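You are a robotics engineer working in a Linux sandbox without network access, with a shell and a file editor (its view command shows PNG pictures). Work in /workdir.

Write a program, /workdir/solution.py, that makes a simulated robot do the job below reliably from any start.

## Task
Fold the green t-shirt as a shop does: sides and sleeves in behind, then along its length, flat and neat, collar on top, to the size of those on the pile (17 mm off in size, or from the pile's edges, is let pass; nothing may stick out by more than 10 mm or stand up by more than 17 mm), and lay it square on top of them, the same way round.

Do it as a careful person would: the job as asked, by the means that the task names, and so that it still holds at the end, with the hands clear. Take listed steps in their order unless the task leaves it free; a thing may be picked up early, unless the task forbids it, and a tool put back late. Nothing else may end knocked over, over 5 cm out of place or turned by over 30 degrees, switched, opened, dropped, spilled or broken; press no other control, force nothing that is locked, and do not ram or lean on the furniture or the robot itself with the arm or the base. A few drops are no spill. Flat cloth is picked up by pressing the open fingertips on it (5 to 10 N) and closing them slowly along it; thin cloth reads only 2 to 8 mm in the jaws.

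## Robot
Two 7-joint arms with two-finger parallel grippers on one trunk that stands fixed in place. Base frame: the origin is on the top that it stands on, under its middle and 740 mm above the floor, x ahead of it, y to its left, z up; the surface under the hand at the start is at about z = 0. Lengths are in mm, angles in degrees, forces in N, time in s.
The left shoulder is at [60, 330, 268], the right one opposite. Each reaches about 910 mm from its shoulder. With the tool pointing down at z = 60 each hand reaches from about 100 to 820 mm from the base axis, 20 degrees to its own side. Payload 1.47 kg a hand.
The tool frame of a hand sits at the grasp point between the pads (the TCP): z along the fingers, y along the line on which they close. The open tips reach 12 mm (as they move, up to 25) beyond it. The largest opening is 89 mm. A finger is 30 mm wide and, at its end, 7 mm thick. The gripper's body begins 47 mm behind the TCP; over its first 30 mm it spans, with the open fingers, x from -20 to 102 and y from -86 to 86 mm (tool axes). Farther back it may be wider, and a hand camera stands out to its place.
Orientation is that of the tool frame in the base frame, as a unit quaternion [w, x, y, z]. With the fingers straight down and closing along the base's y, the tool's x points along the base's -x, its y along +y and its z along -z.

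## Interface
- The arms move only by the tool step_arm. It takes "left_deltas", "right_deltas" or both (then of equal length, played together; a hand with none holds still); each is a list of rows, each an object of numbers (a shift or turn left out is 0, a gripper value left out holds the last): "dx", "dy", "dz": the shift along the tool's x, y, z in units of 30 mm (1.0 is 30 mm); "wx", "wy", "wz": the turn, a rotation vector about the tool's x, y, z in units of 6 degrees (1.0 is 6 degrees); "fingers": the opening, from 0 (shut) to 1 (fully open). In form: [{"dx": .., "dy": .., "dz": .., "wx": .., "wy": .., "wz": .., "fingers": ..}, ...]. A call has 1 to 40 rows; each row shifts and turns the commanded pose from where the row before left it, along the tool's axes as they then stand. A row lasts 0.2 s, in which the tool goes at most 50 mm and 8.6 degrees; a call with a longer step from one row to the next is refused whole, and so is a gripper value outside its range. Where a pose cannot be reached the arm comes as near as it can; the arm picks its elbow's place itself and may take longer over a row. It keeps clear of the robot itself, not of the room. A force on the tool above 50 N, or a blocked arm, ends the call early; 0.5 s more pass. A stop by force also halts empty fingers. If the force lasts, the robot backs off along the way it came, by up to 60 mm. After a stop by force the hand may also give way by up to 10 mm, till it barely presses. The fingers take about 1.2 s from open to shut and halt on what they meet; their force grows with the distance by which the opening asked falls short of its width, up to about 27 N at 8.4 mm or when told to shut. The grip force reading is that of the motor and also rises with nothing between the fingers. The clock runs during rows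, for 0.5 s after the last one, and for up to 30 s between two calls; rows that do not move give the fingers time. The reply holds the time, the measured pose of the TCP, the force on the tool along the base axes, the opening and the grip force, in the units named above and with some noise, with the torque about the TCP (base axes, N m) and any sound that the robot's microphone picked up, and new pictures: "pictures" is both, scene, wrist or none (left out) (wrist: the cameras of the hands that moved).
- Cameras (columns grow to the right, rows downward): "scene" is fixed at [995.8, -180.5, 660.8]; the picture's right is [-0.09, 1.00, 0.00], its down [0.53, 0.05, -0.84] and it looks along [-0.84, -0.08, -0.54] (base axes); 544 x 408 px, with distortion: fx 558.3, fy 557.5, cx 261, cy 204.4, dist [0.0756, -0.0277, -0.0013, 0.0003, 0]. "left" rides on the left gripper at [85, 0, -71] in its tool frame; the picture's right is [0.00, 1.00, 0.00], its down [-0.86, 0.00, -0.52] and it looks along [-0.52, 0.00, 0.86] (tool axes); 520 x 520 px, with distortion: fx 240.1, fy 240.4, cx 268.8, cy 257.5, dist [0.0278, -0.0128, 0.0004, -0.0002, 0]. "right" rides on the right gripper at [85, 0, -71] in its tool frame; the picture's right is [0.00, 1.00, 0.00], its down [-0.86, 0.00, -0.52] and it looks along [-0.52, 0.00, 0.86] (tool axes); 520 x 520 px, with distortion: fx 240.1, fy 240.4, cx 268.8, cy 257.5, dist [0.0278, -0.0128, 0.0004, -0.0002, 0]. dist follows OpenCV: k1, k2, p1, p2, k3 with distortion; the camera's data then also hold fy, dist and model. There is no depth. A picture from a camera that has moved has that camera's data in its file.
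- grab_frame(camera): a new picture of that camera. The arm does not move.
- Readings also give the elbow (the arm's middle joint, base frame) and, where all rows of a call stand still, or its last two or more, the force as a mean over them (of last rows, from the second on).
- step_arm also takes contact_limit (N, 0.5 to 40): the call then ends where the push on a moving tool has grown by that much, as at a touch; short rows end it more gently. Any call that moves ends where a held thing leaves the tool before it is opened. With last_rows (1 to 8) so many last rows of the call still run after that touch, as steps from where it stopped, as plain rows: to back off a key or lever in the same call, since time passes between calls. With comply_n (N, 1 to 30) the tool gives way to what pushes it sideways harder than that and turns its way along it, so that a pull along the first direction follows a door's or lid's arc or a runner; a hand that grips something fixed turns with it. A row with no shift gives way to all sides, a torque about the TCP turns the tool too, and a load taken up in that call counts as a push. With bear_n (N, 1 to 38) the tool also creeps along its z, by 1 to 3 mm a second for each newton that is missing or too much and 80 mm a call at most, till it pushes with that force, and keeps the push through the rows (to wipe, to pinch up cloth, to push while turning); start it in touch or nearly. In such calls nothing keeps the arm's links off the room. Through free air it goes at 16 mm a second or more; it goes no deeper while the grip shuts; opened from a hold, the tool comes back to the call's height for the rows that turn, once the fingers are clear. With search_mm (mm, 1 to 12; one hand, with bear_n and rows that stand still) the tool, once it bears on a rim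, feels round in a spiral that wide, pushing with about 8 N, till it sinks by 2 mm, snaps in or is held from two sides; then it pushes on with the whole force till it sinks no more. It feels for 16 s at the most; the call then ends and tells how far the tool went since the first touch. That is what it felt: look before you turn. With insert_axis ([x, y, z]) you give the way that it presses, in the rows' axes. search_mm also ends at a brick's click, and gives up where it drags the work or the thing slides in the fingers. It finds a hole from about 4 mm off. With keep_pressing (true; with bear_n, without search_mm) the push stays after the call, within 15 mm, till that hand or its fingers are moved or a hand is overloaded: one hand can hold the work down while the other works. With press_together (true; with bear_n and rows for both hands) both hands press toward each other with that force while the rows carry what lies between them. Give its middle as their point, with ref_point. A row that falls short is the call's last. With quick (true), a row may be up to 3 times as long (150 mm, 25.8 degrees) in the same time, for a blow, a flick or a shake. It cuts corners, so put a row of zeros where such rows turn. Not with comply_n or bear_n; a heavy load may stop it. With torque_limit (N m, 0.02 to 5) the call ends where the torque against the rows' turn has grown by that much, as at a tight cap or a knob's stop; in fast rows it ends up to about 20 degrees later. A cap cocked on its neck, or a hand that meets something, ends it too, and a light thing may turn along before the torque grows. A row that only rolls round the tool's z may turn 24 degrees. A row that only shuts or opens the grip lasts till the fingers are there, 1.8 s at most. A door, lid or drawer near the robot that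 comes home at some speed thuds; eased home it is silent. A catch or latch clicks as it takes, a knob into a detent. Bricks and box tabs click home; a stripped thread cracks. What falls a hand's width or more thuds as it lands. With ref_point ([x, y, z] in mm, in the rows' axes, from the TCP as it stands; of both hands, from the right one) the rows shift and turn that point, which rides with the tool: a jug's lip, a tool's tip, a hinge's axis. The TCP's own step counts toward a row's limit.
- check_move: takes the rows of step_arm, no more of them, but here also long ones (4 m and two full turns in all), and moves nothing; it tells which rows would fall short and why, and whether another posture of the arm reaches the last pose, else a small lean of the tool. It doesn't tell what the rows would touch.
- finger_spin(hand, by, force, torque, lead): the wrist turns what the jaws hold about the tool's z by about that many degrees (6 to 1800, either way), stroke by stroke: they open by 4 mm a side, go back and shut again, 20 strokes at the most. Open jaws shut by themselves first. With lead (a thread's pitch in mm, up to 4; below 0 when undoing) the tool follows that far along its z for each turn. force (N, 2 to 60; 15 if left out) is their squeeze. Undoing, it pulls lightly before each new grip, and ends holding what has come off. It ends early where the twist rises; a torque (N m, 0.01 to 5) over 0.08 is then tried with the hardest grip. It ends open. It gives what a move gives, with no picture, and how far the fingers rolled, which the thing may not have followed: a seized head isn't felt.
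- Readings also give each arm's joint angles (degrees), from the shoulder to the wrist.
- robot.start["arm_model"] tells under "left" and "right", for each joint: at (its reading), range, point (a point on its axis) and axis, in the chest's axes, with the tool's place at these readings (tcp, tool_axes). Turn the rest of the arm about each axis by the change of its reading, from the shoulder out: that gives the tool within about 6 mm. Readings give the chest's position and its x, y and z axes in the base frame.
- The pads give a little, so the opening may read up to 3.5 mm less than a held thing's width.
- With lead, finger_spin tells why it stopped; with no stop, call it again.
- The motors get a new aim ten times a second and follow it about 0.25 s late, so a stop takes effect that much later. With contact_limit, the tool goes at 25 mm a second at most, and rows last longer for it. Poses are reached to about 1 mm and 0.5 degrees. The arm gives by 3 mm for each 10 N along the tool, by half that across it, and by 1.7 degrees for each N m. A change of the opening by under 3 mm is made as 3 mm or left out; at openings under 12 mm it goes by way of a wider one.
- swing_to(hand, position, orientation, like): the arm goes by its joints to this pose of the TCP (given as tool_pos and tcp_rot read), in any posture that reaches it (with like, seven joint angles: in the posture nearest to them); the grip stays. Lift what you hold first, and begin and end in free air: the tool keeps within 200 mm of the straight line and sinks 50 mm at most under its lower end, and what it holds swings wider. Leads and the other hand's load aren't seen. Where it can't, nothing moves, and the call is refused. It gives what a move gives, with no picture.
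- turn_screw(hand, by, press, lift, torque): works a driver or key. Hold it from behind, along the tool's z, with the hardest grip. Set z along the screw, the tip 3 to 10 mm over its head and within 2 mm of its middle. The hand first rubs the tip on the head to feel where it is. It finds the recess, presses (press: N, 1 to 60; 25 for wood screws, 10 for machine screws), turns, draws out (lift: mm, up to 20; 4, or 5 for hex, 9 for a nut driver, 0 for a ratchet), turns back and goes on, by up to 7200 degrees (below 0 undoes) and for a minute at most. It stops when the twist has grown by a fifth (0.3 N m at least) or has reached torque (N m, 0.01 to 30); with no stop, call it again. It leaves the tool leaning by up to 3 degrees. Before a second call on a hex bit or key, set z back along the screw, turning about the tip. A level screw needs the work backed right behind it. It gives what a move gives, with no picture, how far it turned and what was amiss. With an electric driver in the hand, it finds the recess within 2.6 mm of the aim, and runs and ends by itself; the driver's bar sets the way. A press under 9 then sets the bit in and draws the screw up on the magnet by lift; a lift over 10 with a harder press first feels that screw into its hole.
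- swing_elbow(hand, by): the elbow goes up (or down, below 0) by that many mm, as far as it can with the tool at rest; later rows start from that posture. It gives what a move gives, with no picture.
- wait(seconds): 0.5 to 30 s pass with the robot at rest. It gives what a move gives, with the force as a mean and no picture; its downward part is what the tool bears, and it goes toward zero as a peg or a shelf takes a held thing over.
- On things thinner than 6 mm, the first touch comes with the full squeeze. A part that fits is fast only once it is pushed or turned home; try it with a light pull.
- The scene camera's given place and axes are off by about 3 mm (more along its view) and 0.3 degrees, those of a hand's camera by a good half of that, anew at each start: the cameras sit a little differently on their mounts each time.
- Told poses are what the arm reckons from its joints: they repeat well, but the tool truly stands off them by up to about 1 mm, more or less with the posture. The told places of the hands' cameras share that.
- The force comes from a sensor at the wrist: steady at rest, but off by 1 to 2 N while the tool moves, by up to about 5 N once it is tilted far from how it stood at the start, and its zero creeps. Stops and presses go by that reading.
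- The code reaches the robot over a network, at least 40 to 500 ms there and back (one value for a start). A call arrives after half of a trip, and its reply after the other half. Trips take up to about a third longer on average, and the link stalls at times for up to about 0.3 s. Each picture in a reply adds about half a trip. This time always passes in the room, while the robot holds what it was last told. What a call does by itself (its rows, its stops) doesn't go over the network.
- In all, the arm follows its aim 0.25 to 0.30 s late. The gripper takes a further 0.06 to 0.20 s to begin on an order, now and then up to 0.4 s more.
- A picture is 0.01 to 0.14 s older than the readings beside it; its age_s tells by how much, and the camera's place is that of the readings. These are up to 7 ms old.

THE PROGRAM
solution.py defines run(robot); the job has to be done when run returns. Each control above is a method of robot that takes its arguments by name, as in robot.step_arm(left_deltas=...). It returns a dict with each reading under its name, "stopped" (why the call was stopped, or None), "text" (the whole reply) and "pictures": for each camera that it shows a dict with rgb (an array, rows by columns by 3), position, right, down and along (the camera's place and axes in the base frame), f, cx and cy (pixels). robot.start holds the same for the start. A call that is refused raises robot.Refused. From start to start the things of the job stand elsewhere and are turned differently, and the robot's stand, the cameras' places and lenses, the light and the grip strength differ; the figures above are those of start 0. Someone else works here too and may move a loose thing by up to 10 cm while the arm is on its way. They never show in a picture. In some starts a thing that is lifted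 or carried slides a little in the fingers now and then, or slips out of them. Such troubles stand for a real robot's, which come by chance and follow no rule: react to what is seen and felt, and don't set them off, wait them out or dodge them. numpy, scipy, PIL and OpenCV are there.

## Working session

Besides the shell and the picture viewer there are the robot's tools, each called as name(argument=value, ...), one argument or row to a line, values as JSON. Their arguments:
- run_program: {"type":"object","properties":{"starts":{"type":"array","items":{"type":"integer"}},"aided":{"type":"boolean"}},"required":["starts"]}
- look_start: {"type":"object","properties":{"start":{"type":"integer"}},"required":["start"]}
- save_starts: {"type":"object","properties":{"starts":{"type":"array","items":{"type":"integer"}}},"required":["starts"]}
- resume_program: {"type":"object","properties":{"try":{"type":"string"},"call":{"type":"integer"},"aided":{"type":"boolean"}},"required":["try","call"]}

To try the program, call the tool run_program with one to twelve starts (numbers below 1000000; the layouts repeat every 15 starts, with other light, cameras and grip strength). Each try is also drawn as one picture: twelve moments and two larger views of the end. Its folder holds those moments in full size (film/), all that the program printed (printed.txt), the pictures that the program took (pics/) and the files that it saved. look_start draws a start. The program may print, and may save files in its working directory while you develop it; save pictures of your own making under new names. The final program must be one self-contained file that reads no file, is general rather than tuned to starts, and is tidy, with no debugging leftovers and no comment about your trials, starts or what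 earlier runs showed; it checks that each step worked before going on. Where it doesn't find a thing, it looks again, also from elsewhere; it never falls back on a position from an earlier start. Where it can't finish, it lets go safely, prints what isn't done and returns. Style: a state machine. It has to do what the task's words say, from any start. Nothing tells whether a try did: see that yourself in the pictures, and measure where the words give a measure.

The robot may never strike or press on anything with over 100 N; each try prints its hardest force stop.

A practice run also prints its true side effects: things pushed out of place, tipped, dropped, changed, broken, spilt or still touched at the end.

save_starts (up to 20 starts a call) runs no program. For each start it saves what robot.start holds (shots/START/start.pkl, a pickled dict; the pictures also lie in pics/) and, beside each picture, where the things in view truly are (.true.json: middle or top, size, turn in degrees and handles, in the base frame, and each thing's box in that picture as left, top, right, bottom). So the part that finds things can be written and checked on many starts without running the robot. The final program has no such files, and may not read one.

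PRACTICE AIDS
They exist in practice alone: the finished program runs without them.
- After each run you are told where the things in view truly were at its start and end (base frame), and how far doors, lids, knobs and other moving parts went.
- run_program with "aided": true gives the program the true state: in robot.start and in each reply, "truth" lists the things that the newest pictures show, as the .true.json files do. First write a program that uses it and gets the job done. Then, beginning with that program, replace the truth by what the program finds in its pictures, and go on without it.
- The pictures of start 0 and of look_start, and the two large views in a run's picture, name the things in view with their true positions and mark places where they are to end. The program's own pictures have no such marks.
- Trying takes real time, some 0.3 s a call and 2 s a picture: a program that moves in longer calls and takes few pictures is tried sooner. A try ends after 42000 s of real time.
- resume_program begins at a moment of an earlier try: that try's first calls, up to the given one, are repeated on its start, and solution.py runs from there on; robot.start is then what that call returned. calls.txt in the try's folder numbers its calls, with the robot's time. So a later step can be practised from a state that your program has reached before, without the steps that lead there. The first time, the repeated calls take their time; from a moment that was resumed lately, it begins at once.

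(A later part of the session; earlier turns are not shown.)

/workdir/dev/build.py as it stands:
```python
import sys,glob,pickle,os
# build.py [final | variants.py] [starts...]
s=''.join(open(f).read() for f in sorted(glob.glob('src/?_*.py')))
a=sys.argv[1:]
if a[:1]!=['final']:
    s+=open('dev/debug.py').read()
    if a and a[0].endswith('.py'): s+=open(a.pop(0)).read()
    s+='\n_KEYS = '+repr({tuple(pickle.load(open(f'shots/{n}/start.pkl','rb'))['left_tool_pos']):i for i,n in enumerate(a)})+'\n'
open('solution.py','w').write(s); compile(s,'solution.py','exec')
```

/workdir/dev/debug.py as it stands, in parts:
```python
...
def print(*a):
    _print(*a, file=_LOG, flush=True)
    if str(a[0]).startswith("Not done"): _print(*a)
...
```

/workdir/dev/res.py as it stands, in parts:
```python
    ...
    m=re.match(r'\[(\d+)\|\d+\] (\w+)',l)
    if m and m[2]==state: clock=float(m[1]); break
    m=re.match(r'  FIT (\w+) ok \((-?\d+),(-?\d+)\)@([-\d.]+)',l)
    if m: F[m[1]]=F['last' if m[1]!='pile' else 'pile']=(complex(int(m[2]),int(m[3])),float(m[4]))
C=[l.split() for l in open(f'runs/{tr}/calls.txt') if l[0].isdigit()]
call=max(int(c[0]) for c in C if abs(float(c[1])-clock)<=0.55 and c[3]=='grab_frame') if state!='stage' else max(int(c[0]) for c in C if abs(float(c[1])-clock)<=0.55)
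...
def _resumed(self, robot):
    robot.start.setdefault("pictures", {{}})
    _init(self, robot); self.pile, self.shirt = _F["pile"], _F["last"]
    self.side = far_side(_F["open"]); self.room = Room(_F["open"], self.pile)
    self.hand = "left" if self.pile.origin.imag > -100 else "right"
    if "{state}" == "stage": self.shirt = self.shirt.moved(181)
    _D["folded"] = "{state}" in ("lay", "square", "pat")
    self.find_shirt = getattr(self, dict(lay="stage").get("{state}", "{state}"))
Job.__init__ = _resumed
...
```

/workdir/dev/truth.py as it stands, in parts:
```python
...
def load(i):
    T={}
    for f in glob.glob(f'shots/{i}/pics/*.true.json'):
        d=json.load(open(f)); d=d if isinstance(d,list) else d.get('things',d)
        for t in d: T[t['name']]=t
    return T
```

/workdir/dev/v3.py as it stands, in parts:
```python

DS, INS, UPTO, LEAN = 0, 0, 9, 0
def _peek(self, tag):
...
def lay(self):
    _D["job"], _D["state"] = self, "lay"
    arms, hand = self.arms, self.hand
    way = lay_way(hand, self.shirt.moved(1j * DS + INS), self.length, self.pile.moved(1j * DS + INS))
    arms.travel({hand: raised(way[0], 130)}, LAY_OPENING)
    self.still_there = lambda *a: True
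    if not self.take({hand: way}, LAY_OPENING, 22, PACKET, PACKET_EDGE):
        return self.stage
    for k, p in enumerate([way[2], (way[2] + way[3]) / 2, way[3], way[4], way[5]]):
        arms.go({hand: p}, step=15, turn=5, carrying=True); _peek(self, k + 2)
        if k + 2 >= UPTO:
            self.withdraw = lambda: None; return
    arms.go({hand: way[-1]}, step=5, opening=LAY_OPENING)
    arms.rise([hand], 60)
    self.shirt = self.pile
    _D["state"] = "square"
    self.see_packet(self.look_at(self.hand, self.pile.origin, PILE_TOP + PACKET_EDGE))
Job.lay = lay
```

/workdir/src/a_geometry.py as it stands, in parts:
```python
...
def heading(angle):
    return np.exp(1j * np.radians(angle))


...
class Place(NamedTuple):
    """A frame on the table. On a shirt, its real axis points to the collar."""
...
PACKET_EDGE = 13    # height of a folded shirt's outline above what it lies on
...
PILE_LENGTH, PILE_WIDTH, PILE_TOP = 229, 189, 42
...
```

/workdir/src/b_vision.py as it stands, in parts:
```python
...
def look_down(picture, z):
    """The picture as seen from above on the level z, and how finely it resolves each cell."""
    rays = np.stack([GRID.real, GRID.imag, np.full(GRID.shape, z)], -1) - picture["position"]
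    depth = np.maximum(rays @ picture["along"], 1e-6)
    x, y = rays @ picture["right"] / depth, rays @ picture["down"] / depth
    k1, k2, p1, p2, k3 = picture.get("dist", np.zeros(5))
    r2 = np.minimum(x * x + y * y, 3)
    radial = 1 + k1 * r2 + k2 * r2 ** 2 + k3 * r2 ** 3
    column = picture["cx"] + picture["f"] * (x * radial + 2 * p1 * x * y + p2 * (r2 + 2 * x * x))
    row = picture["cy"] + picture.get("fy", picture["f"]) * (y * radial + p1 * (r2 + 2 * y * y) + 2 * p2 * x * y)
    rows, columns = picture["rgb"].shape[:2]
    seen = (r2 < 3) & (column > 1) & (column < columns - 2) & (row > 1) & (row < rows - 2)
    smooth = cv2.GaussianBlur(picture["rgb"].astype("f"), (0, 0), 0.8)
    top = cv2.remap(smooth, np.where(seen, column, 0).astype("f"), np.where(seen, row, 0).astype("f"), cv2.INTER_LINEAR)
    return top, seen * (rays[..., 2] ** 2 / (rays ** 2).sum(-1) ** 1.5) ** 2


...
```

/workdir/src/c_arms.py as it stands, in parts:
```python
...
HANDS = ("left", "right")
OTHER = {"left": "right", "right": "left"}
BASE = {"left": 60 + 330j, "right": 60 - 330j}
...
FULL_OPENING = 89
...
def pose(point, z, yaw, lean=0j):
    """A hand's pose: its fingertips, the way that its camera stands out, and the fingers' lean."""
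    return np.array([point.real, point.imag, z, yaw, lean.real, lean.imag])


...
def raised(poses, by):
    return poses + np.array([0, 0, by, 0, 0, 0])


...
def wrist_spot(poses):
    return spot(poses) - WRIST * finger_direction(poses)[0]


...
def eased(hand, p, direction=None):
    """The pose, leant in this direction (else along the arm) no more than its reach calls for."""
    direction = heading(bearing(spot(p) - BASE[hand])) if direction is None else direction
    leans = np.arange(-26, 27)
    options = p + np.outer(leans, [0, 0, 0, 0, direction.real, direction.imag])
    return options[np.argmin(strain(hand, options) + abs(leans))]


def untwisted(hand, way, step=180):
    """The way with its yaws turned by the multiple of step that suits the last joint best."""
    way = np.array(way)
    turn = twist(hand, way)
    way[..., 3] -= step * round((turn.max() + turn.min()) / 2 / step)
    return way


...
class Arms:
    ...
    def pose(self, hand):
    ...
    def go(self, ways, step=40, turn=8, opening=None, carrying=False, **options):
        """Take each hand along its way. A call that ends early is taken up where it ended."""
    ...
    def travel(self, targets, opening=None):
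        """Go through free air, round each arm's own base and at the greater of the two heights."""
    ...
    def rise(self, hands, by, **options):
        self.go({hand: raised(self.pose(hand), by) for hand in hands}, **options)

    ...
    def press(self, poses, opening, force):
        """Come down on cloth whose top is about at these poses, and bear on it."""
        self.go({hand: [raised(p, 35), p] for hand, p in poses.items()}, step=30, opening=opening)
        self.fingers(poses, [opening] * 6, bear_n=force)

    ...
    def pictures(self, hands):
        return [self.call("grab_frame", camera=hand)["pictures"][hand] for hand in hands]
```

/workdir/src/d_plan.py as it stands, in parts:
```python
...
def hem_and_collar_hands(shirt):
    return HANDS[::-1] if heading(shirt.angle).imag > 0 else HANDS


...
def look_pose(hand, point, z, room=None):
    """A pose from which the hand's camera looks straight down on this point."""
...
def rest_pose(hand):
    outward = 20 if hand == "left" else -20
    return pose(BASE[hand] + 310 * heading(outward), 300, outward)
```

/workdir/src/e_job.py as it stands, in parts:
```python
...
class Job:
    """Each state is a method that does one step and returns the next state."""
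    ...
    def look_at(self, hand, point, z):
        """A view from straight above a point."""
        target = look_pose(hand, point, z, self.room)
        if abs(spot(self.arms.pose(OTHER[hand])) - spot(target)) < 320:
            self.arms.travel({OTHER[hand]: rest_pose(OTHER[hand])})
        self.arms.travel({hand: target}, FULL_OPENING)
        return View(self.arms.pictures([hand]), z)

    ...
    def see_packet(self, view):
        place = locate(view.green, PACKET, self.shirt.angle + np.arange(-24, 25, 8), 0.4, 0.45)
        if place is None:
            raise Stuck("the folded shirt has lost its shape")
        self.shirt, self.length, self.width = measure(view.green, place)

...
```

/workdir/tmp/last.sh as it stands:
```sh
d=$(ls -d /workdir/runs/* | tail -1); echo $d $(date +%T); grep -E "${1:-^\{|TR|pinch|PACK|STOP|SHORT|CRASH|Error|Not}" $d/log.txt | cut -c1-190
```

View /workdir/tmp/a.png

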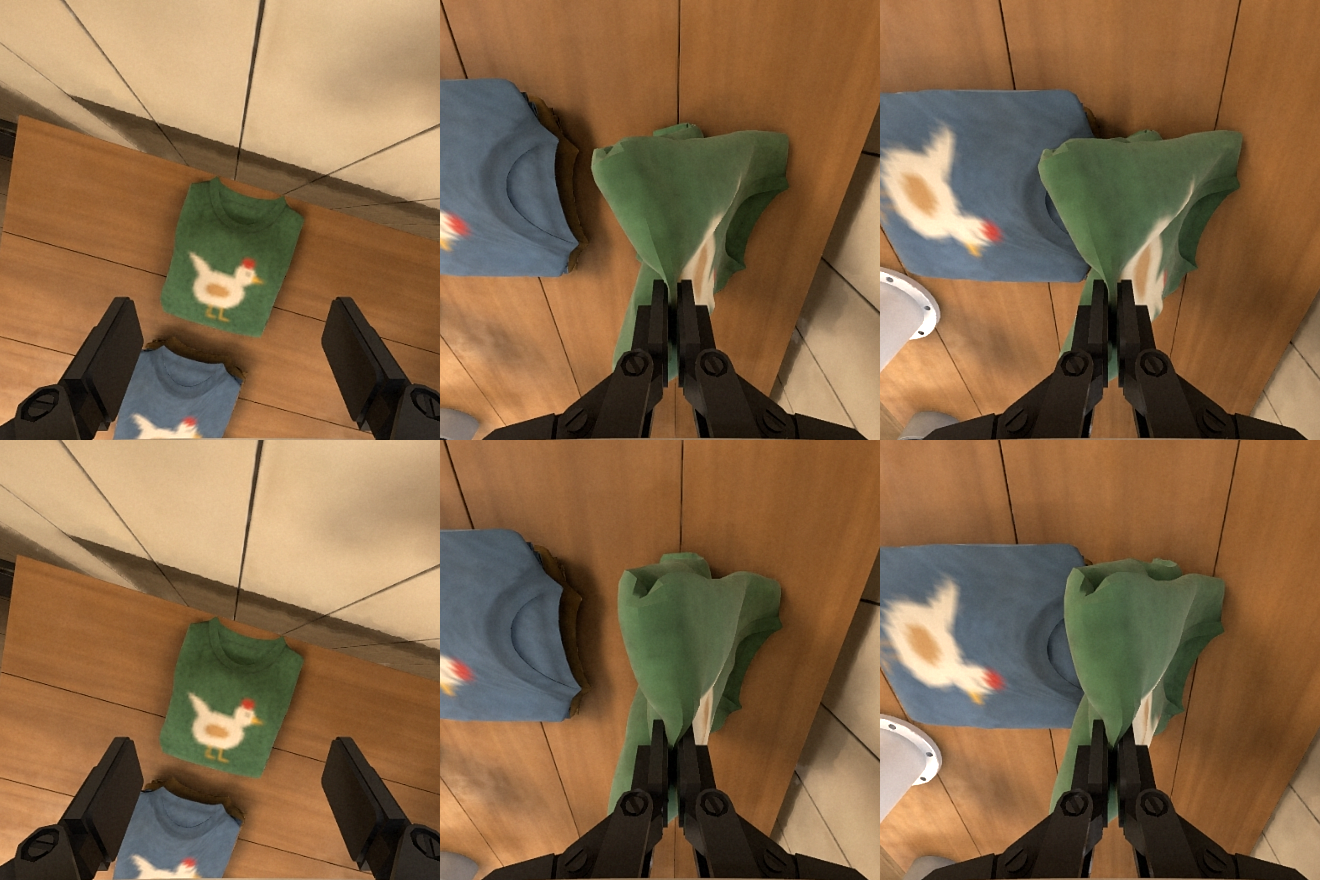

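```bash
cd /workdir; python3 - <<'E'
p='dev/v3.py'; s=open(p).read()
s=s.replace('DS, INS, UPTO, LEAN = 0, 0, 9, 0','DS, INS, UPTO, LEAN, YAW, SIDE = 0, 0, 9, 0, 0, 0')
s=s.replace('''    arms.travel({hand: raised''','''    way[3:, 3] += YAW
    way[3] += pose(1j * SIDE * heading(self.pile.angle), 0, 0); way[4] += pose(0.4j * SIDE * heading(self.pile.angle), 0, 0)
    arms.travel({hand: raised''')
open(p,'w').write(s)
E
python3 dev/res.py 024_start13 lay dev/v3.py 'dict(YAW=10)'
```

```text
call 72
```

resume_program(
  try="024_start13",
  call=72,
  aided=true,
)

```text
start 13: the program ran to its end; ended at 169 s after 30 calls; force stops 0; side effects: none; picture: runs/030_start13/film.png
truly, at the start (base frame, mm): green t-shirt middle [233.0, 21.0, 2.0], its own corners (two of the hem, then the upper outer ends) [[34.0, -184.0, 2.0], [364.0, -232.0, 2.0], [499.0, 98.0, 3.0], [0.0, 171.0, 3.0]], the middle of its top edge [263.0, 222.0, 2.0], 100% lying open; folded blue t-shirt middle [246.0, 481.0, 31.0], turned -92.0 degrees; folded yellow t-shirt middle [256.0, 470.0, 10.0], turned -95.0 degrees
truly, at the end (base frame, mm): green t-shirt middle [247.0, 473.0, 54.0], its own corners (two of the hem, then the upper outer ends) [[353.0, 509.0, 44.0], [341.0, 454.0, 50.0], [302.0, 518.0, 51.0], [294.0, 416.0, 55.0]], the middle of its top edge [359.0, 462.0, 42.0], 26% lying open; folded blue t-shirt middle [246.0, 481.0, 31.0], turned -92.0 degrees; folded yellow t-shirt middle [256.0, 470.0, 10.0], turned -95.0 degrees
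```

```bash
cd /workdir; sh tmp/last.sh '^\{|TR|pinch|laid|STOP|SHORT|Error'; python3 dev/res.py 024_start13 lay dev/v3.py 'dict(YAW=8,SIDE=30)'
```

```text
/workdir/runs/030_start13 10:54:36
{'YAW': 10}
  pinch [(5.5, 4.3, 77, 70)]
  TR 2 (207,-11,160)  neck (304,-42,2) own (219,-4,2) (219,-22,2) (242,22,18) (229,-78,32) [-49  -9  29 133]
  TR 3 (117,-5,160)  neck (225,-33,2) own (169,-2,2) (170,-23,2) (172,26,26) (160,-70,35) [-50 -26  23 148]
  TR 4 (28,0,160)  neck (155,-18,2) own (150,24,6) (138,-30,11) (121,35,48) (112,-66,54) [-51 -43  15 159]
  TR 5 (-67,-0,76)  neck (127,-17,36) own (123,32,43) (112,-24,49) (73,39,51) (66,-63,56) [-58 -42   7 173]
  TR 6 (-87,0,56)  neck (115,-15,42) own (108,32,44) (96,-22,51) (57,40,51) (50,-61,55) [-61 -35   4 173]
  PACK laid 226x193 [166, 172, 179, 184, 192] off (10,-8)@-3.3  own (108,32)(97,-23)(57,40)(51,-62) neck (115,-15) top 41 blue (2,1)@-0
call 72
```

resume_program(
  try="024_start13",
  call=72,
  aided=true,
)

```text
start 13: the program ran to its end; ended at 168 s after 30 calls; force stops 0; side effects: none; picture: runs/031_start13/film.png
truly, at the start (base frame, mm): green t-shirt middle [233.0, 21.0, 2.0], its own corners (two of the hem, then the upper outer ends) [[34.0, -184.0, 2.0], [364.0, -232.0, 2.0], [499.0, 98.0, 3.0], [0.0, 171.0, 3.0]], the middle of its top edge [263.0, 222.0, 2.0], 100% lying open; folded blue t-shirt middle [246.0, 481.0, 31.0], turned -92.0 degrees; folded yellow t-shirt middle [256.0, 470.0, 10.0], turned -95.0 degrees
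truly, at the end (base frame, mm): green t-shirt middle [245.0, 490.0, 53.0], its own corners (two of the hem, then the upper outer ends) [[343.0, 551.0, 45.0], [339.0, 489.0, 50.0], [291.0, 544.0, 51.0], [299.0, 442.0, 55.0]], the middle of its top edge [357.0, 499.0, 43.0], 27% lying open; folded blue t-shirt middle [246.0, 481.0, 31.0], turned -92.0 degrees; folded yellow t-shirt middle [256.0, 470.0, 10.0], turned -95.0 degrees
```

```bash
cd /workdir; sh tmp/last.sh '^\{|TR|pinch|laid|STOP|SHORT|Error'; python3 dev/res.py 024_start13 lay dev/v3.py 'dict(LAY_OPENING=64,INS=-6)'
```

```text
/workdir/runs/031_start13 10:58:46
{'YAW': 8, 'SIDE': 30}
  pinch [(4.8, 5.2, 77, 70)]
  TR 2 (207,-10,161)  neck (303,-30,2) own (215,5,2) (219,-14,2) (236,31,19) (236,-71,33) [-49  -8  29 132]
  TR 3 (117,11,160)  neck (221,-11,2) own (171,23,2) (162,-3,2) (168,48,26) (161,-50,35) [-51 -24  23 146]
  TR 4 (28,30,160)  neck (155,18,2) own (142,68,3) (139,7,12) (114,71,45) (114,-31,56) [-54 -38  13 156]
  TR 5 (-68,12,76)  neck (127,22,37) own (117,75,41) (111,13,49) (66,69,51) (70,-32,55) [-59 -39   5 171]
  TR 6 (-88,-0,56)  neck (112,22,43) own (97,74,45) (94,12,50) (45,66,51) (56,-36,55) [-60 -36   4 173]
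  PACK laid 228x193 [167, 176, 181, 186, 192] off (8,11)@6.1  own (97,74)(94,12)(45,66)(56,-36) neck (112,22) top 38 blue (2,1)@-0
call 72
```

resume_program(
  try="024_start13",
  call=72,
  aided=true,
)

```text
start 13: the program ran to its end; ended at 169 s after 30 calls; force stops 0; side effects: none; picture: runs/032_start13/film.png
truly, at the start (base frame, mm): green t-shirt middle [233.0, 21.0, 2.0], its own corners (two of the hem, then the upper outer ends) [[34.0, -184.0, 2.0], [364.0, -232.0, 2.0], [499.0, 98.0, 3.0], [0.0, 171.0, 3.0]], the middle of its top edge [263.0, 222.0, 2.0], 100% lying open; folded blue t-shirt middle [246.0, 481.0, 31.0], turned -92.0 degrees; folded yellow t-shirt middle [256.0, 470.0, 10.0], turned -95.0 degrees
truly, at the end (base frame, mm): green t-shirt middle [242.0, 476.0, 54.0], its own corners (two of the hem, then the upper outer ends) [[352.0, 520.0, 45.0], [330.0, 472.0, 57.0], [296.0, 516.0, 50.0], [276.0, 415.0, 56.0]], the middle of its top edge [350.0, 462.0, 43.0], 27% lying open; folded blue t-shirt middle [246.0, 481.0, 31.0], turned -92.0 degrees; folded yellow t-shirt middle [256.0, 470.0, 10.0], turned -95.0 degrees
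```

```bash
cd /workdir; sh tmp/last.sh '^\{|TR|pinch|laid|STOP|SHORT|Error'; python3 dev/res.py 024_start13 lay dev/v3.py 'dict(LAY_HEIGHT=120)'
```

```text
/workdir/runs/032_start13 11:05:31
{'LAY_OPENING': 64, 'INS': -6}
  pinch [(6.2, 7.2, 75, 70)]
  TR 2 (213,-10,160)  neck (277,-24,2) own (224,11,2) (223,-8,2) (236,32,40) (233,-72,60) [-39  -7  20 132]
  TR 3 (129,-5,160)  neck (196,-19,2) own (190,31,2) (156,-7,3) (156,37,41) (153,-67,60) [-40 -22  14 146]
  TR 4 (46,0,160)  neck (143,-12,8) own (141,45,8) (136,-3,26) (112,41,56) (99,-62,70) [-42 -38   9 157]
  TR 5 (-48,-0,76)  neck (120,-14,37) own (121,44,42) (103,-5,55) (68,38,50) (50,-63,56) [-48 -41   0 173]
  TR 6 (-70,0,57)  neck (105,-14,43) own (105,42,45) (85,-5,58) (51,38,50) (32,-64,56) [-51 -35  -2 173]
  PACK laid 225x196 [168, 176, 182, 190, 196] off (8,-1)@-4.1  own (106,43)(86,-5)(51,38)(33,-64) neck (106,-15) top 35 blue (2,2)@-0
call 72
```

resume_program(
  try="024_start13",
  call=72,
  aided=true,
)

```text
start 13: the program ran to its end; ended at 166 s after 30 calls; force stops 0; side effects: none; picture: runs/033_start13/film.png
truly, at the start (base frame, mm): green t-shirt middle [233.0, 21.0, 2.0], its own corners (two of the hem, then the upper outer ends) [[34.0, -184.0, 2.0], [364.0, -232.0, 2.0], [499.0, 98.0, 3.0], [0.0, 171.0, 3.0]], the middle of its top edge [263.0, 222.0, 2.0], 100% lying open; folded blue t-shirt middle [246.0, 481.0, 31.0], turned -92.0 degrees; folded yellow t-shirt middle [256.0, 470.0, 10.0], turned -95.0 degrees
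truly, at the end (base frame, mm): green t-shirt middle [243.0, 469.0, 53.0], its own corners (two of the hem, then the upper outer ends) [[347.0, 494.0, 47.0], [334.0, 449.0, 54.0], [298.0, 514.0, 51.0], [274.0, 404.0, 56.0]], the middle of its top edge [355.0, 451.0, 43.0], 27% lying open; folded blue t-shirt middle [246.0, 481.0, 31.0], turned -92.0 degrees; folded yellow t-shirt middle [256.0, 470.0, 10.0], turned -95.0 degrees
```

```bash
cd /workdir; sh tmp/last.sh '^\{|TR|pinch|laid|STOP|SHORT|Error'; cat > tmp/row.py <<'E'
import sys,glob,cv2,numpy as np
tag=sys.argv[1]; r=[]
for n in sys.argv[2:]:
    for d in sorted(glob.glob(f'runs/{n}*')):
        im=cv2.imread(f'{d}/top_{tag}.png')
        if im is not None: im=np.clip(im*(115/np.median(im[...,2])),0,255).astype(np.uint8); cv2.putText(im,d[5:],(3,14),0,.5,(255,255,255)); r.append(im)
r+=[r[0]*0]*(-len(r)%5 if len(r)>5 else 0)
cv2.imwrite('tmp/a.png',np.vstack([np.hstack(r[k:k+5]) for k in range(0,len(r),5)]))
E
python3 tmp/row.py laid 027 030 031 032 033
```

```text
/workdir/runs/033_start13 11:10:57
{'LAY_HEIGHT': 120}
  pinch [(5.0, 4.8, 76, 70)]
  TR 2 (207,-10,120)  neck (353,-17,2) own (261,13,2) (264,-13,1) (282,37,16) (276,-74,25) [-48  -4  28 136]
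  TR 3 (117,-5,120)  neck (261,-27,2) own (173,11,2) (173,-14,1) (195,34,16) (179,-76,24) [-46 -21  21 152]
  TR 4 (27,-0,120)  neck (191,-23,2) own (142,13,2) (149,-21,2) (138,38,34) (121,-71,45) [-48 -39  13 164]
  TR 5 (-68,0,76)  neck (123,-24,38) own (117,18,46) (105,-27,53) (67,36,52) (48,-73,56) [-56 -42   4 173]
  TR 6 (-87,-0,56)  neck (111,-26,43) own (101,16,47) (89,-27,54) (52,36,51) (32,-75,56) [-59 -36   2 173]
  PACK laid 227x192 [169, 176, 181, 185, 191] off (7,-11)@-6.5  own (102,17)(90,-28)(53,36)(32,-75) neck (111,-26) top 38 blue (2,1)@-0
```

View /workdir/tmp/a.png

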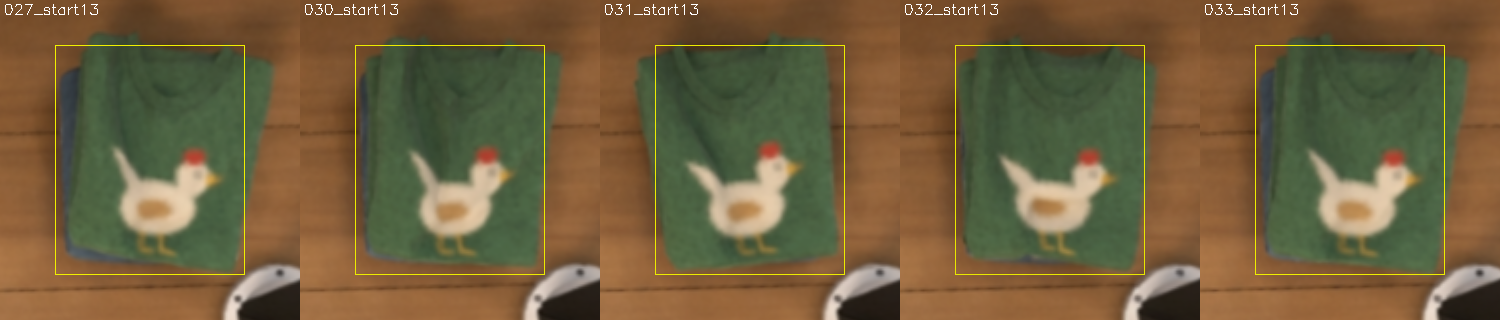

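```bash
cd /workdir; cat >> dev/debug.py <<'E'

def _scan(self, tag, place=None, z=60):
    """pictures for an offline height map"""
    import pickle
    place = place or self.pile; hand = self.hand; pics = []
    p = look_pose(hand, place.origin, z - 50, self.room)
    self.arms.travel({hand: p}, FULL_OPENING)
    for d in (45 + 45j, 45 - 45j, -45 - 45j, -45 + 45j):
        q = p + pose((d + 20) * heading(p[3]), 0, 0)
        try: self.arms.go({hand: q})
        except Stuck: pass
        pics += self.arms.pictures([hand])
    T = [t["top_z"] for t in self.arms.readings.get("truth", []) if "green" in t["name"]]
    print("  SCAN", tag, T)
    pickle.dump((pics, tuple(place), T), open(f"scan_{tag}.pkl", "wb"))
E
python3 - <<'E'
p='/workdir/dev/v3.py'; s=open(p).read()
s=s.replace('''Job.lay = lay''','''    _scan(self, "laid")
Job.lay = lay''')
open(p,'w').write(s)
E
cat > tmp/hm.py <<'E'
import sys,glob,pickle,cv2,numpy as np
from scipy import ndimage
def warp(pic,P,z,img):
    r=np.stack([P.real,P.imag,np.full(P.shape,z)],-1)-pic['position']; d=r@pic['along']; x,y=r@pic['right']/d,r@pic['down']/d
    k1,k2,p1,p2,k3=pic['dist']; r2=x*x+y*y; rad=1+k1*r2+k2*r2**2
    u=pic['cx']+pic['f']*(x*rad+2*p1*x*y+p2*(r2+2*x*x)); v=pic['cy']+pic['fy']*(y*rad+p1*(r2+2*y*y)+2*p2*x*y)
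    return cv2.remap(img,u.astype('f'),v.astype('f'),cv2.INTER_LINEAR)
def hmap(f,base=42):
    pics,(o,a),T=pickle.load(open(f,'rb'))
    L=np.arange(135,-135,-1.)[:,None]+1j*np.arange(120,-120,-1.); P=o+L*np.exp(1j*np.radians(a))
    G=[];M=[]
    for p in pics:
        l=np.log(p['rgb'].astype('f')+4); g=l.mean(-1); g=cv2.GaussianBlur(g,(0,0),.8)-cv2.GaussianBlur(g,(0,0),4)
        G.append(g/np.sqrt(cv2.GaussianBlur(g*g,(0,0),4)+1e-5)); dark=(p['rgb'].max(-1)<.45*np.median(p['rgb'].max(-1)))
        M.append(1-cv2.dilate(dark.astype('f'),np.ones((9,9))))
    Z=np.arange(base-4,base+56,1.); C=[]
    for z in Z:
        m=[warp(p,P,z,k) for p,k in zip(pics,M)]; w=[warp(p,P,z,g)*k for p,g,k in zip(pics,G,m)]
        C.append(cv2.GaussianBlur(sum(w)**2-sum(x*x for x in w),(0,0),4)/(cv2.GaussianBlur(sum(m)**2-sum(x*x for x in m),(0,0),4)+1))
    C=ndimage.gaussian_filter1d(np.array(C),1,axis=0); H=ndimage.median_filter(Z[C.argmax(0)],7)-base
    im=np.median([warp(p,P,base+20,p['rgb']) for p in pics],0).astype('f'); l=np.log(im+4)
    g=ndimage.binary_fill_holes(2*l[...,1]-l[...,0]-l[...,2]>.3); g=ndimage.binary_erosion(g,iterations=7)
    return H,g,im,T
if __name__=='__main__':
    out=[]
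    for n in sys.argv[2:]:
      for d in sorted(glob.glob(f'runs/{n}*')):
        for tag in sys.argv[1].split(','):
            if not glob.glob(f'{d}/scan_{tag}.pkl'): continue
            base=0 if tag in('folded','staged') else 42
            H,g,im,T=hmap(f'{d}/scan_{tag}.pkl',base); q=np.percentile(H[g],[10,50,90,99])
            print(d[5:],tag,'true top',[t-base for t in T],'pct',q)
            c=cv2.applyColorMap(np.uint8(np.clip((H-8)/34*255,0,255)),cv2.COLORMAP_JET)*g[...,None]
            im=np.uint8(np.clip(im[...,::-1]*(125/np.median(im[...,1])),0,255)); cv2.rectangle(im,(26,21),(214,249),(0,255,255))
            cv2.putText(im,f'{d[5:8]}_{d[14:]} {tag} {T[0]-base if T else 0:.0f}/{q[1]:.0f}',(3,12),0,.45,(255,255,255)); out.append(np.vstack([im,c]))
    out+=[out[0]*0]*(-len(out)%6 if len(out)>6 else 0)
    cv2.imwrite('tmp/a.png',np.vstack([np.hstack(out[k:k+6]) for k in range(0,len(out),6)]))
E
python3 dev/res.py 024_start13 lay dev/v3.py 'dict(LAY_OPENING=80,INS=-10,PINCH_FORCE=10)'
```

```text
call 72
```

resume_program(
  try="024_start13",
  call=72,
  aided=true,
)

```text
start 13: the program ran to its end; ended at 178 s after 40 calls; force stops 0; side effects: none; picture: runs/034_start13/film.png
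truly, at the start (base frame, mm): green t-shirt middle [233.0, 21.0, 2.0], its own corners (two of the hem, then the upper outer ends) [[34.0, -184.0, 2.0], [364.0, -232.0, 2.0], [499.0, 98.0, 3.0], [0.0, 171.0, 3.0]], the middle of its top edge [263.0, 222.0, 2.0], 100% lying open; folded blue t-shirt middle [246.0, 481.0, 31.0], turned -92.0 degrees; folded yellow t-shirt middle [256.0, 470.0, 10.0], turned -95.0 degrees
truly, at the end (base frame, mm): green t-shirt middle [245.0, 478.0, 57.0], its own corners (two of the hem, then the upper outer ends) [[352.0, 500.0, 53.0], [330.0, 475.0, 59.0], [296.0, 522.0, 58.0], [273.0, 417.0, 62.0]], the middle of its top edge [346.0, 470.0, 43.0], 25% lying open; folded blue t-shirt middle [246.0, 481.0, 31.0], turned -92.0 degrees; folded yellow t-shirt middle [256.0, 470.0, 10.0], turned -95.0 degrees
```

```bash
cd /workdir; sh tmp/last.sh '^\{|TR [36]|pinch|laid|STOP|SHORT|Error'; python3 dev/res.py 024_start13 lay dev/v3.py 'dict(SIDE=22)'
```

```text
/workdir/runs/034_start13 11:20:44
{'LAY_OPENING': 80, 'INS': -10, 'PINCH_FORCE': 10}
  pinch [(8.3, 8.4, 84, 70)]
  TR 3 (137,-5,159)  neck (184,-12,2) own (185,29,3) (147,-4,11) (160,42,54) (161,-64,76) [-66 -26  39 144]
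  TR 6 (-57,-0,56)  neck (101,-6,43) own (105,22,57) (84,-2,61) (49,43,59) (29,-61,62) [-68 -36  22 172]
  PACK laid 226x183 [159, 176, 180, 179, 178] off (10,-4)@-3.8  own (107,23)(86,-2)(50,44)(30,-62) neck (102,-7) top 45 blue (2,1)@-0
  SCAN laid [87.0]
call 72
```

resume_program(
  try="024_start13",
  call=72,
  aided=true,
)

```text
start 13: the program ran to its end; ended at 175 s after 40 calls; force stops 0; side effects: none; picture: runs/035_start13/film.png
truly, at the start (base frame, mm): green t-shirt middle [233.0, 21.0, 2.0], its own corners (two of the hem, then the upper outer ends) [[34.0, -184.0, 2.0], [364.0, -232.0, 2.0], [499.0, 98.0, 3.0], [0.0, 171.0, 3.0]], the middle of its top edge [263.0, 222.0, 2.0], 100% lying open; folded blue t-shirt middle [246.0, 481.0, 31.0], turned -92.0 degrees; folded yellow t-shirt middle [256.0, 470.0, 10.0], turned -95.0 degrees
truly, at the end (base frame, mm): green t-shirt middle [247.0, 480.0, 54.0], its own corners (two of the hem, then the upper outer ends) [[350.0, 524.0, 45.0], [341.0, 466.0, 51.0], [298.0, 529.0, 51.0], [295.0, 426.0, 56.0]], the middle of its top edge [359.0, 473.0, 43.0], 27% lying open; folded blue t-shirt middle [246.0, 481.0, 31.0], turned -92.0 degrees; folded yellow t-shirt middle [256.0, 470.0, 10.0], turned -95.0 degrees
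```

```bash
cd /workdir; sh tmp/last.sh '^\{|TR [36]|pinch|laid|STOP|SHORT|Error'; python3 tmp/hm.py laid 034 035
```

```text
/workdir/runs/035_start13 11:27:05
{'SIDE': 22}
  pinch [(5.4, 4.8, 76, 69)]
  TR 3 (118,6,160)  neck (224,-24,2) own (167,9,2) (175,-13,2) (174,39,24) (162,-57,35) [-50 -25  22 147]
  TR 6 (-87,0,57)  neck (115,-4,44) own (104,47,46) (97,-10,51) (52,51,51) (52,-52,56) [-60 -35   3 172]
  PACK laid 225x197 [169, 176, 183, 189, 196] off (10,1)@-1.1  own (104,47)(97,-11)(52,51)(52,-52) neck (115,-4) top 39 blue (2,1)@-0
  SCAN laid [81.0]
034_start13 laid true top [45.0] pct [18. 25. 34. 43.]
035_start13 laid true top [39.0] pct [14. 24. 34. 39.]
```

View /workdir/tmp/a.png

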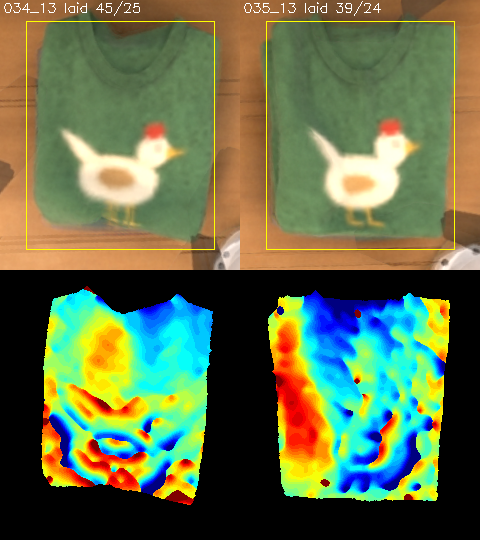

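```bash
cd /workdir; python3 - <<'E'
p='tmp/hm.py'; s=open(p).read()
s=s.replace("dark=(p['rgb'].max(-1)<.45*np.median(p['rgb'].max(-1)))","l=cv2.GaussianBlur(l,(0,0),1.5); dark=(2*l[...,1]-l[...,0]-l[...,2]<.3)")
s=s.replace("cv2.dilate(dark.astype('f'),np.ones((9,9)))","cv2.dilate(dark.astype('f'),np.ones((7,7)))")
s=s.replace("g=cv2.GaussianBlur(g,(0,0),.8)-cv2.GaussianBlur(g,(0,0),4)","g=cv2.GaussianBlur(g,(0,0),.8)-cv2.GaussianBlur(g,(0,0),2.2)")
s=s.replace("(0,0),4)/(cv2.GaussianBlur(sum(m)**2-sum(x*x for x in m),(0,0),4)+1))","(0,0),5)/(cv2.GaussianBlur(sum(m)**2-sum(x*x for x in m),(0,0),5)+2))")
s=s.replace("g=ndimage.binary_fill_holes(2*l[...,1]-l[...,0]-l[...,2]>.3); g=ndimage.binary_erosion(g,iterations=7)","g=ndimage.binary_erosion(2*l[...,1]-l[...,0]-l[...,2]>.3,iterations=6)")
open(p,'w').write(s)
p='dev/res.py'; s=open(p).read()
s=s.replace("C=[l.split()","F.setdefault('open',F['last'])\nC=[l.split()")
s=s.replace("    if m and m[2]==state: clock=float(m[1]); break","    if m and m[2]==(state if state!='END' else 'withdraw'): clock=float(m[1]); break")
s=s.replace('''dict(lay="stage")''','''dict(lay="stage", END="finish")''').replace('("lay", "square", "pat")','("lay", "square", "pat", "END")')
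open(p,'w').write(s)
E
cat > dev/v4.py <<'E'

MODE = "dab"
def _top(self, tag):
    self.arms.pictures([self.hand])
    print("  TOP", tag, [t["top_z"] - 42 for t in self.arms.readings.get("truth", []) if "green" in t["name"]])
def finish(self):
    _D["job"], _D["state"] = self, "check"
    arms, hand, P = self.arms, self.hand, self.pile
    def at(local, z, yaw=0):
        return eased(hand, untwisted(hand, pose(P(local), PILE_TOP + z, P.angle + yaw)))
    def dab(local, force, gap=0, yaw=0):
        p = at(local, 22, yaw)
        if arms.pose(hand)[2] > 150: arms.travel({hand: raised(p, 60)}, gap)
        arms.press({hand: p}, gap, force); arms.rise([hand], 35)
    def stroke(a, b, z, gap=0, yaw=0, step=10, **o):
        if arms.pose(hand)[2] > 150: arms.travel({hand: at(a, 80, yaw)}, gap)
        arms.go({hand: [at(a, 55, yaw), at(a, z, yaw)]}, opening=gap, step=20)
        arms.go({hand: [at((a + b) / 2, z, yaw), at(b, z, yaw)]}, step=step, **o); arms.rise([hand], 40)
    exec(MODE)
    self.see_packet(self.look_at(self.hand, self.pile.origin, PILE_TOP + PACKET_EDGE))
    _scan(self, "end")
Job.finish = finish
E
python3 tmp/hm.py laid 034 035; tail -2 runs/035_start13/calls.txt; python3 dev/res.py 035_start13 END dev/v4.py 'dict(MODE="for t in (60,20,-20,-55): dab(t+66j,12); _top(self,t)")'
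```

```text
034_start13 laid true top [45.0] pct [19. 26. 32. 38.]
035_start13 laid true top [39.0] pct [15. 25. 34. 39.]
111 174.8 s step_arm
112 174.9 s grab_frame
call 112
```

resume_program(
  try="035_start13",
  call=112,
  aided=true,
)

```text
start 13: the program ran to its end; ended at 212 s after 33 calls; force stops 0; side effects: none; picture: runs/036_start13/film.png
truly, at the start (base frame, mm): green t-shirt middle [233.0, 21.0, 2.0], its own corners (two of the hem, then the upper outer ends) [[34.0, -184.0, 2.0], [364.0, -232.0, 2.0], [499.0, 98.0, 3.0], [0.0, 171.0, 3.0]], the middle of its top edge [263.0, 222.0, 2.0], 100% lying open; folded blue t-shirt middle [246.0, 481.0, 31.0], turned -92.0 degrees; folded yellow t-shirt middle [256.0, 470.0, 10.0], turned -95.0 degrees
truly, at the end (base frame, mm): green t-shirt middle [247.0, 481.0, 53.0], its own corners (two of the hem, then the upper outer ends) [[350.0, 524.0, 46.0], [341.0, 467.0, 50.0], [299.0, 529.0, 51.0], [295.0, 427.0, 56.0]], the middle of its top edge [359.0, 473.0, 43.0], 27% lying open; folded blue t-shirt middle [246.0, 481.0, 31.0], turned -93.0 degrees; folded yellow t-shirt middle [256.0, 470.0, 10.0], turned -95.0 degrees
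```

```bash
cd /workdir; sh tmp/last.sh '^\{|TOP|PACK|STOP|SHORT|Error'; python3 dev/res.py 035_start13 END dev/v4.py 'dict(MODE="for t in (60,10,-40): stroke(t+25j,t+100j,24); _top(self,t)")'
```

```text
/workdir/runs/036_start13 11:42:52
{'MODE': 'for t in (60,20,-20,-55): dab(t+66j,12); _top(self,t)'}
  TOP 60 [36.0]
  TOP 20 [33.0]
  TOP -20 [30.0]
  TOP -55 [31.0]
  PACK end 229x198 [169, 178, 186, 190, 198] off (12,1)@-1.3  own (105,47)(97,-10)(54,50)(52,-52) neck (115,-4) top 31 blue (2,1)@-2
call 112
```

resume_program(
  try="035_start13",
  call=112,
  aided=true,
)

```text
start 13: the program ran to its end; ended at 210 s after 29 calls; force stops 0; side effects: none; picture: runs/037_start13/film.png
truly, at the start (base frame, mm): green t-shirt middle [233.0, 21.0, 2.0], its own corners (two of the hem, then the upper outer ends) [[34.0, -184.0, 2.0], [364.0, -232.0, 2.0], [499.0, 98.0, 3.0], [0.0, 171.0, 3.0]], the middle of its top edge [263.0, 222.0, 2.0], 100% lying open; folded blue t-shirt middle [246.0, 481.0, 31.0], turned -92.0 degrees; folded yellow t-shirt middle [256.0, 470.0, 10.0], turned -95.0 degrees
truly, at the end (base frame, mm): green t-shirt middle [248.0, 486.0, 54.0], its own corners (two of the hem, then the upper outer ends) [[350.0, 526.0, 45.0], [341.0, 468.0, 49.0], [298.0, 530.0, 51.0], [297.0, 431.0, 55.0]], the middle of its top edge [358.0, 490.0, 43.0], 27% lying open; folded blue t-shirt middle [246.0, 481.0, 31.0], turned -92.0 degrees; folded yellow t-shirt middle [256.0, 470.0, 10.0], turned -95.0 degrees
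```

```bash
cd /workdir; sh tmp/last.sh '^\{|TOP|PACK|STOP|SHORT|Error'; python3 tmp/hm.py laid,end 035 036 037
```

```text
/workdir/runs/037_start13 11:47:47
{'MODE': 'for t in (60,10,-40): stroke(t+25j,t+100j,24); _top(self,t)'}
  TOP 60 [37.0]
  TOP 10 [41.0]
  TOP -40 [45.0]
  PACK end 229x197 [164, 173, 184, 192, 196] off (12,7)@2.8  own (105,49)(97,-9)(53,51)(54,-48) neck (114,13) top 45 blue (2,1)@-0
035_start13 laid true top [39.0] pct [15. 25. 34. 39.]
036_start13 end true top [31.0] pct [14. 22. 27. 30.]
037_start13 end true top [45.0] pct [16. 24. 32. 42.]
```

View /workdir/tmp/a.png

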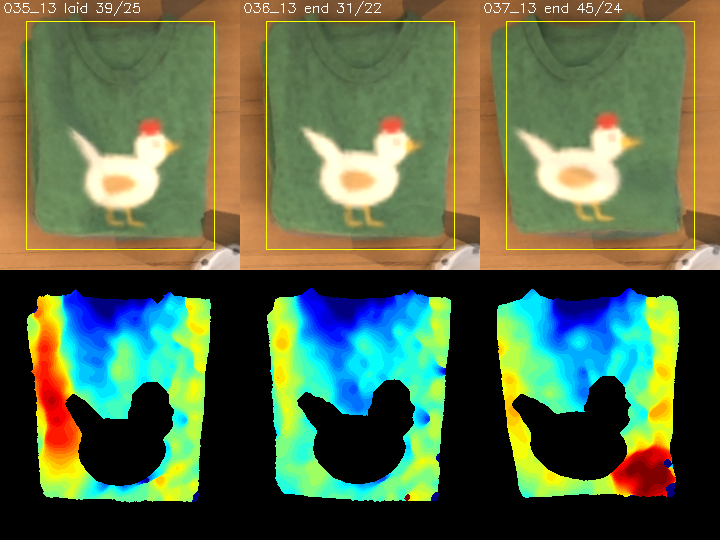

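```bash
cd /workdir; ls runs | tail -3; ls src old/src_twohand dev; cat > dev/v5.py <<'E'

def _lat(arms, h):
    e = arms.readings[h + "_elbow"]; w = wrist_spot(arms.pose(h)) - BASE[h]
    return round(((complex(*e[:2]) - BASE[h]) / (w / abs(w))).imag)
def find_shirt(self):
    arms = self.arms
    A = arms.readings["left_tool_pos"][1] < 100 and arms.readings["right_tool_pos"][1] < -400
    strip = Place(235 + 90j, -42) if A else Place(380 - 160j, 90)
    far = 1 if A else -1; axis = heading(strip.angle)
    arms.travel({h: rest_pose(h) for h in HANDS}, 44)
    for farhand, fn, ff in ([("left", 90, 90)] if A else [("left", -90, -90), ("right", -90, -90), ("left", 90, -90), ("left", 90, 90)]):
      for ln, lf in ((12, 20), (6, 18), (0, 20), (0, 14), (0, 8), (0, 0)):
        def way(hand, side, lean, facing):
            return untwisted(hand, [pose(strip(211 + t + 1j * side * 62), z + 30, strip.angle + facing, -1j * side * lean * axis) for t, z in ((0, 110), (0, 0), (50, 120), (130, 136), (-15, 136), (-125, 12), (-100, 110))], 360)
        ways = {farhand: way(farhand, far, lf, ff), OTHER[farhand]: way(OTHER[farhand], -far, ln, fn)}
        out = []
        try:
            if ln == 12:
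                arms.travel({h: rest_pose(h) for h in HANDS}, 44)
                arms.travel({h: ways[h][0] + pose(40j * axis * (far if h == farhand else -far) + sg * 90 * axis, 30, 0) for h, sg in zip(hem_and_collar_hands(strip), (-1, 1))})
            for k in range(7):
                arms.go({h: w[k] for h, w in ways.items()})
                out.append((max(round(float(np.abs(arms.pose(h) - w[k])[:3].max())) for h, w in ways.items()), round(arms.readings["right_joint angles"][1]), _lat(arms, "left"), _lat(arms, "right")))
        except Stuck as e:
            out.append(str(e)[:50])
        print("  T", farhand, fn, ff, ln, lf, out)
        if len(out) < 7 or isinstance(out[-1], str):
            try: arms.go({h: arms.pose(h) + pose(40j * axis * (far if h == farhand else -far), 50, 0) for h in HANDS})
            except Stuck: pass
            break
Job.find_shirt = find_shirt
E
python3 dev/build.py dev/v5.py
```

```text
035_start13
036_start13
037_start13
dev:
build.py
debug.py
dry.py
e1.py
e10.py
e2.py
e3.py
e4.py
e5.py
e6.py
e7.py
e8.py
e9.py
kin0.py
lib0.py
lib1.py
lib2.py
mk.py
mkdry.sh
res.py
truth.py
v1.py
v2.py
v3.py
v4.py
vis0.py

old/src_twohand:
a_geometry.py
b_vision.py
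c_arms.py
d_plan.py
e_job.py

src:
a_geometry.py
b_vision.py
c_arms.py
d_plan.py
e_job.py
```

run_program(
  starts=[4,10],
  aided=true,
)

```text
start 4: the program ran to its end; ended at 71 s after 45 calls; force stops 0; side effects: none; picture: runs/038_start4/film.png
truly, at the start (base frame, mm): green t-shirt middle [271.0, -152.0, 2.0], its own corners (two of the hem, then the upper outer ends) [[193.0, 122.0, 2.0], [-14.0, -138.0, 2.0], [203.0, -421.0, 3.0], [517.0, -26.0, 3.0]], the middle of its top edge [429.0, -279.0, 2.0], 100% lying open; folded blue t-shirt middle [689.0, -433.0, 31.0], turned 150.0 degrees
truly, at the end (base frame, mm): green t-shirt middle [271.0, -152.0, 2.0], its own corners (two of the hem, then the upper outer ends) [[193.0, 122.0, 2.0], [-14.0, -138.0, 2.0], [203.0, -421.0, 3.0], [517.0, -26.0, 3.0]], the middle of its top edge [429.0, -279.0, 2.0], 100% lying open

start 10: the program ran to its end; ended at 318 s after 181 calls; force stops 0; side effects: none; picture: runs/038_start10/film.png
truly, at the start (base frame, mm): green t-shirt middle [315.0, 102.0, 2.0], its own corners (two of the hem, then the upper outer ends) [[159.0, -137.0, 2.0], [492.0, -121.0, 2.0], [561.0, 228.0, 3.0], [57.0, 205.0, 3.0]], the middle of its top edge [305.0, 305.0, 2.0], 100% lying open; folded blue t-shirt middle [241.0, 507.0, 31.0], turned -66.0 degrees; folded yellow t-shirt middle [254.0, 503.0, 10.0], turned -69.0 degrees
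truly, at the end (base frame, mm): green t-shirt middle [315.0, 102.0, 2.0], its own corners (two of the hem, then the upper outer ends) [[159.0, -137.0, 2.0], [492.0, -121.0, 2.0], [561.0, 228.0, 3.0], [57.0, 205.0, 3.0]], the middle of its top edge [305.0, 305.0, 2.0], 100% lying open; folded blue t-shirt middle [241.0, 507.0, 31.0], turned -66.0 degrees; folded yellow t-shirt middle [254.0, 503.0, 10.0], turned -69.0 degrees
```

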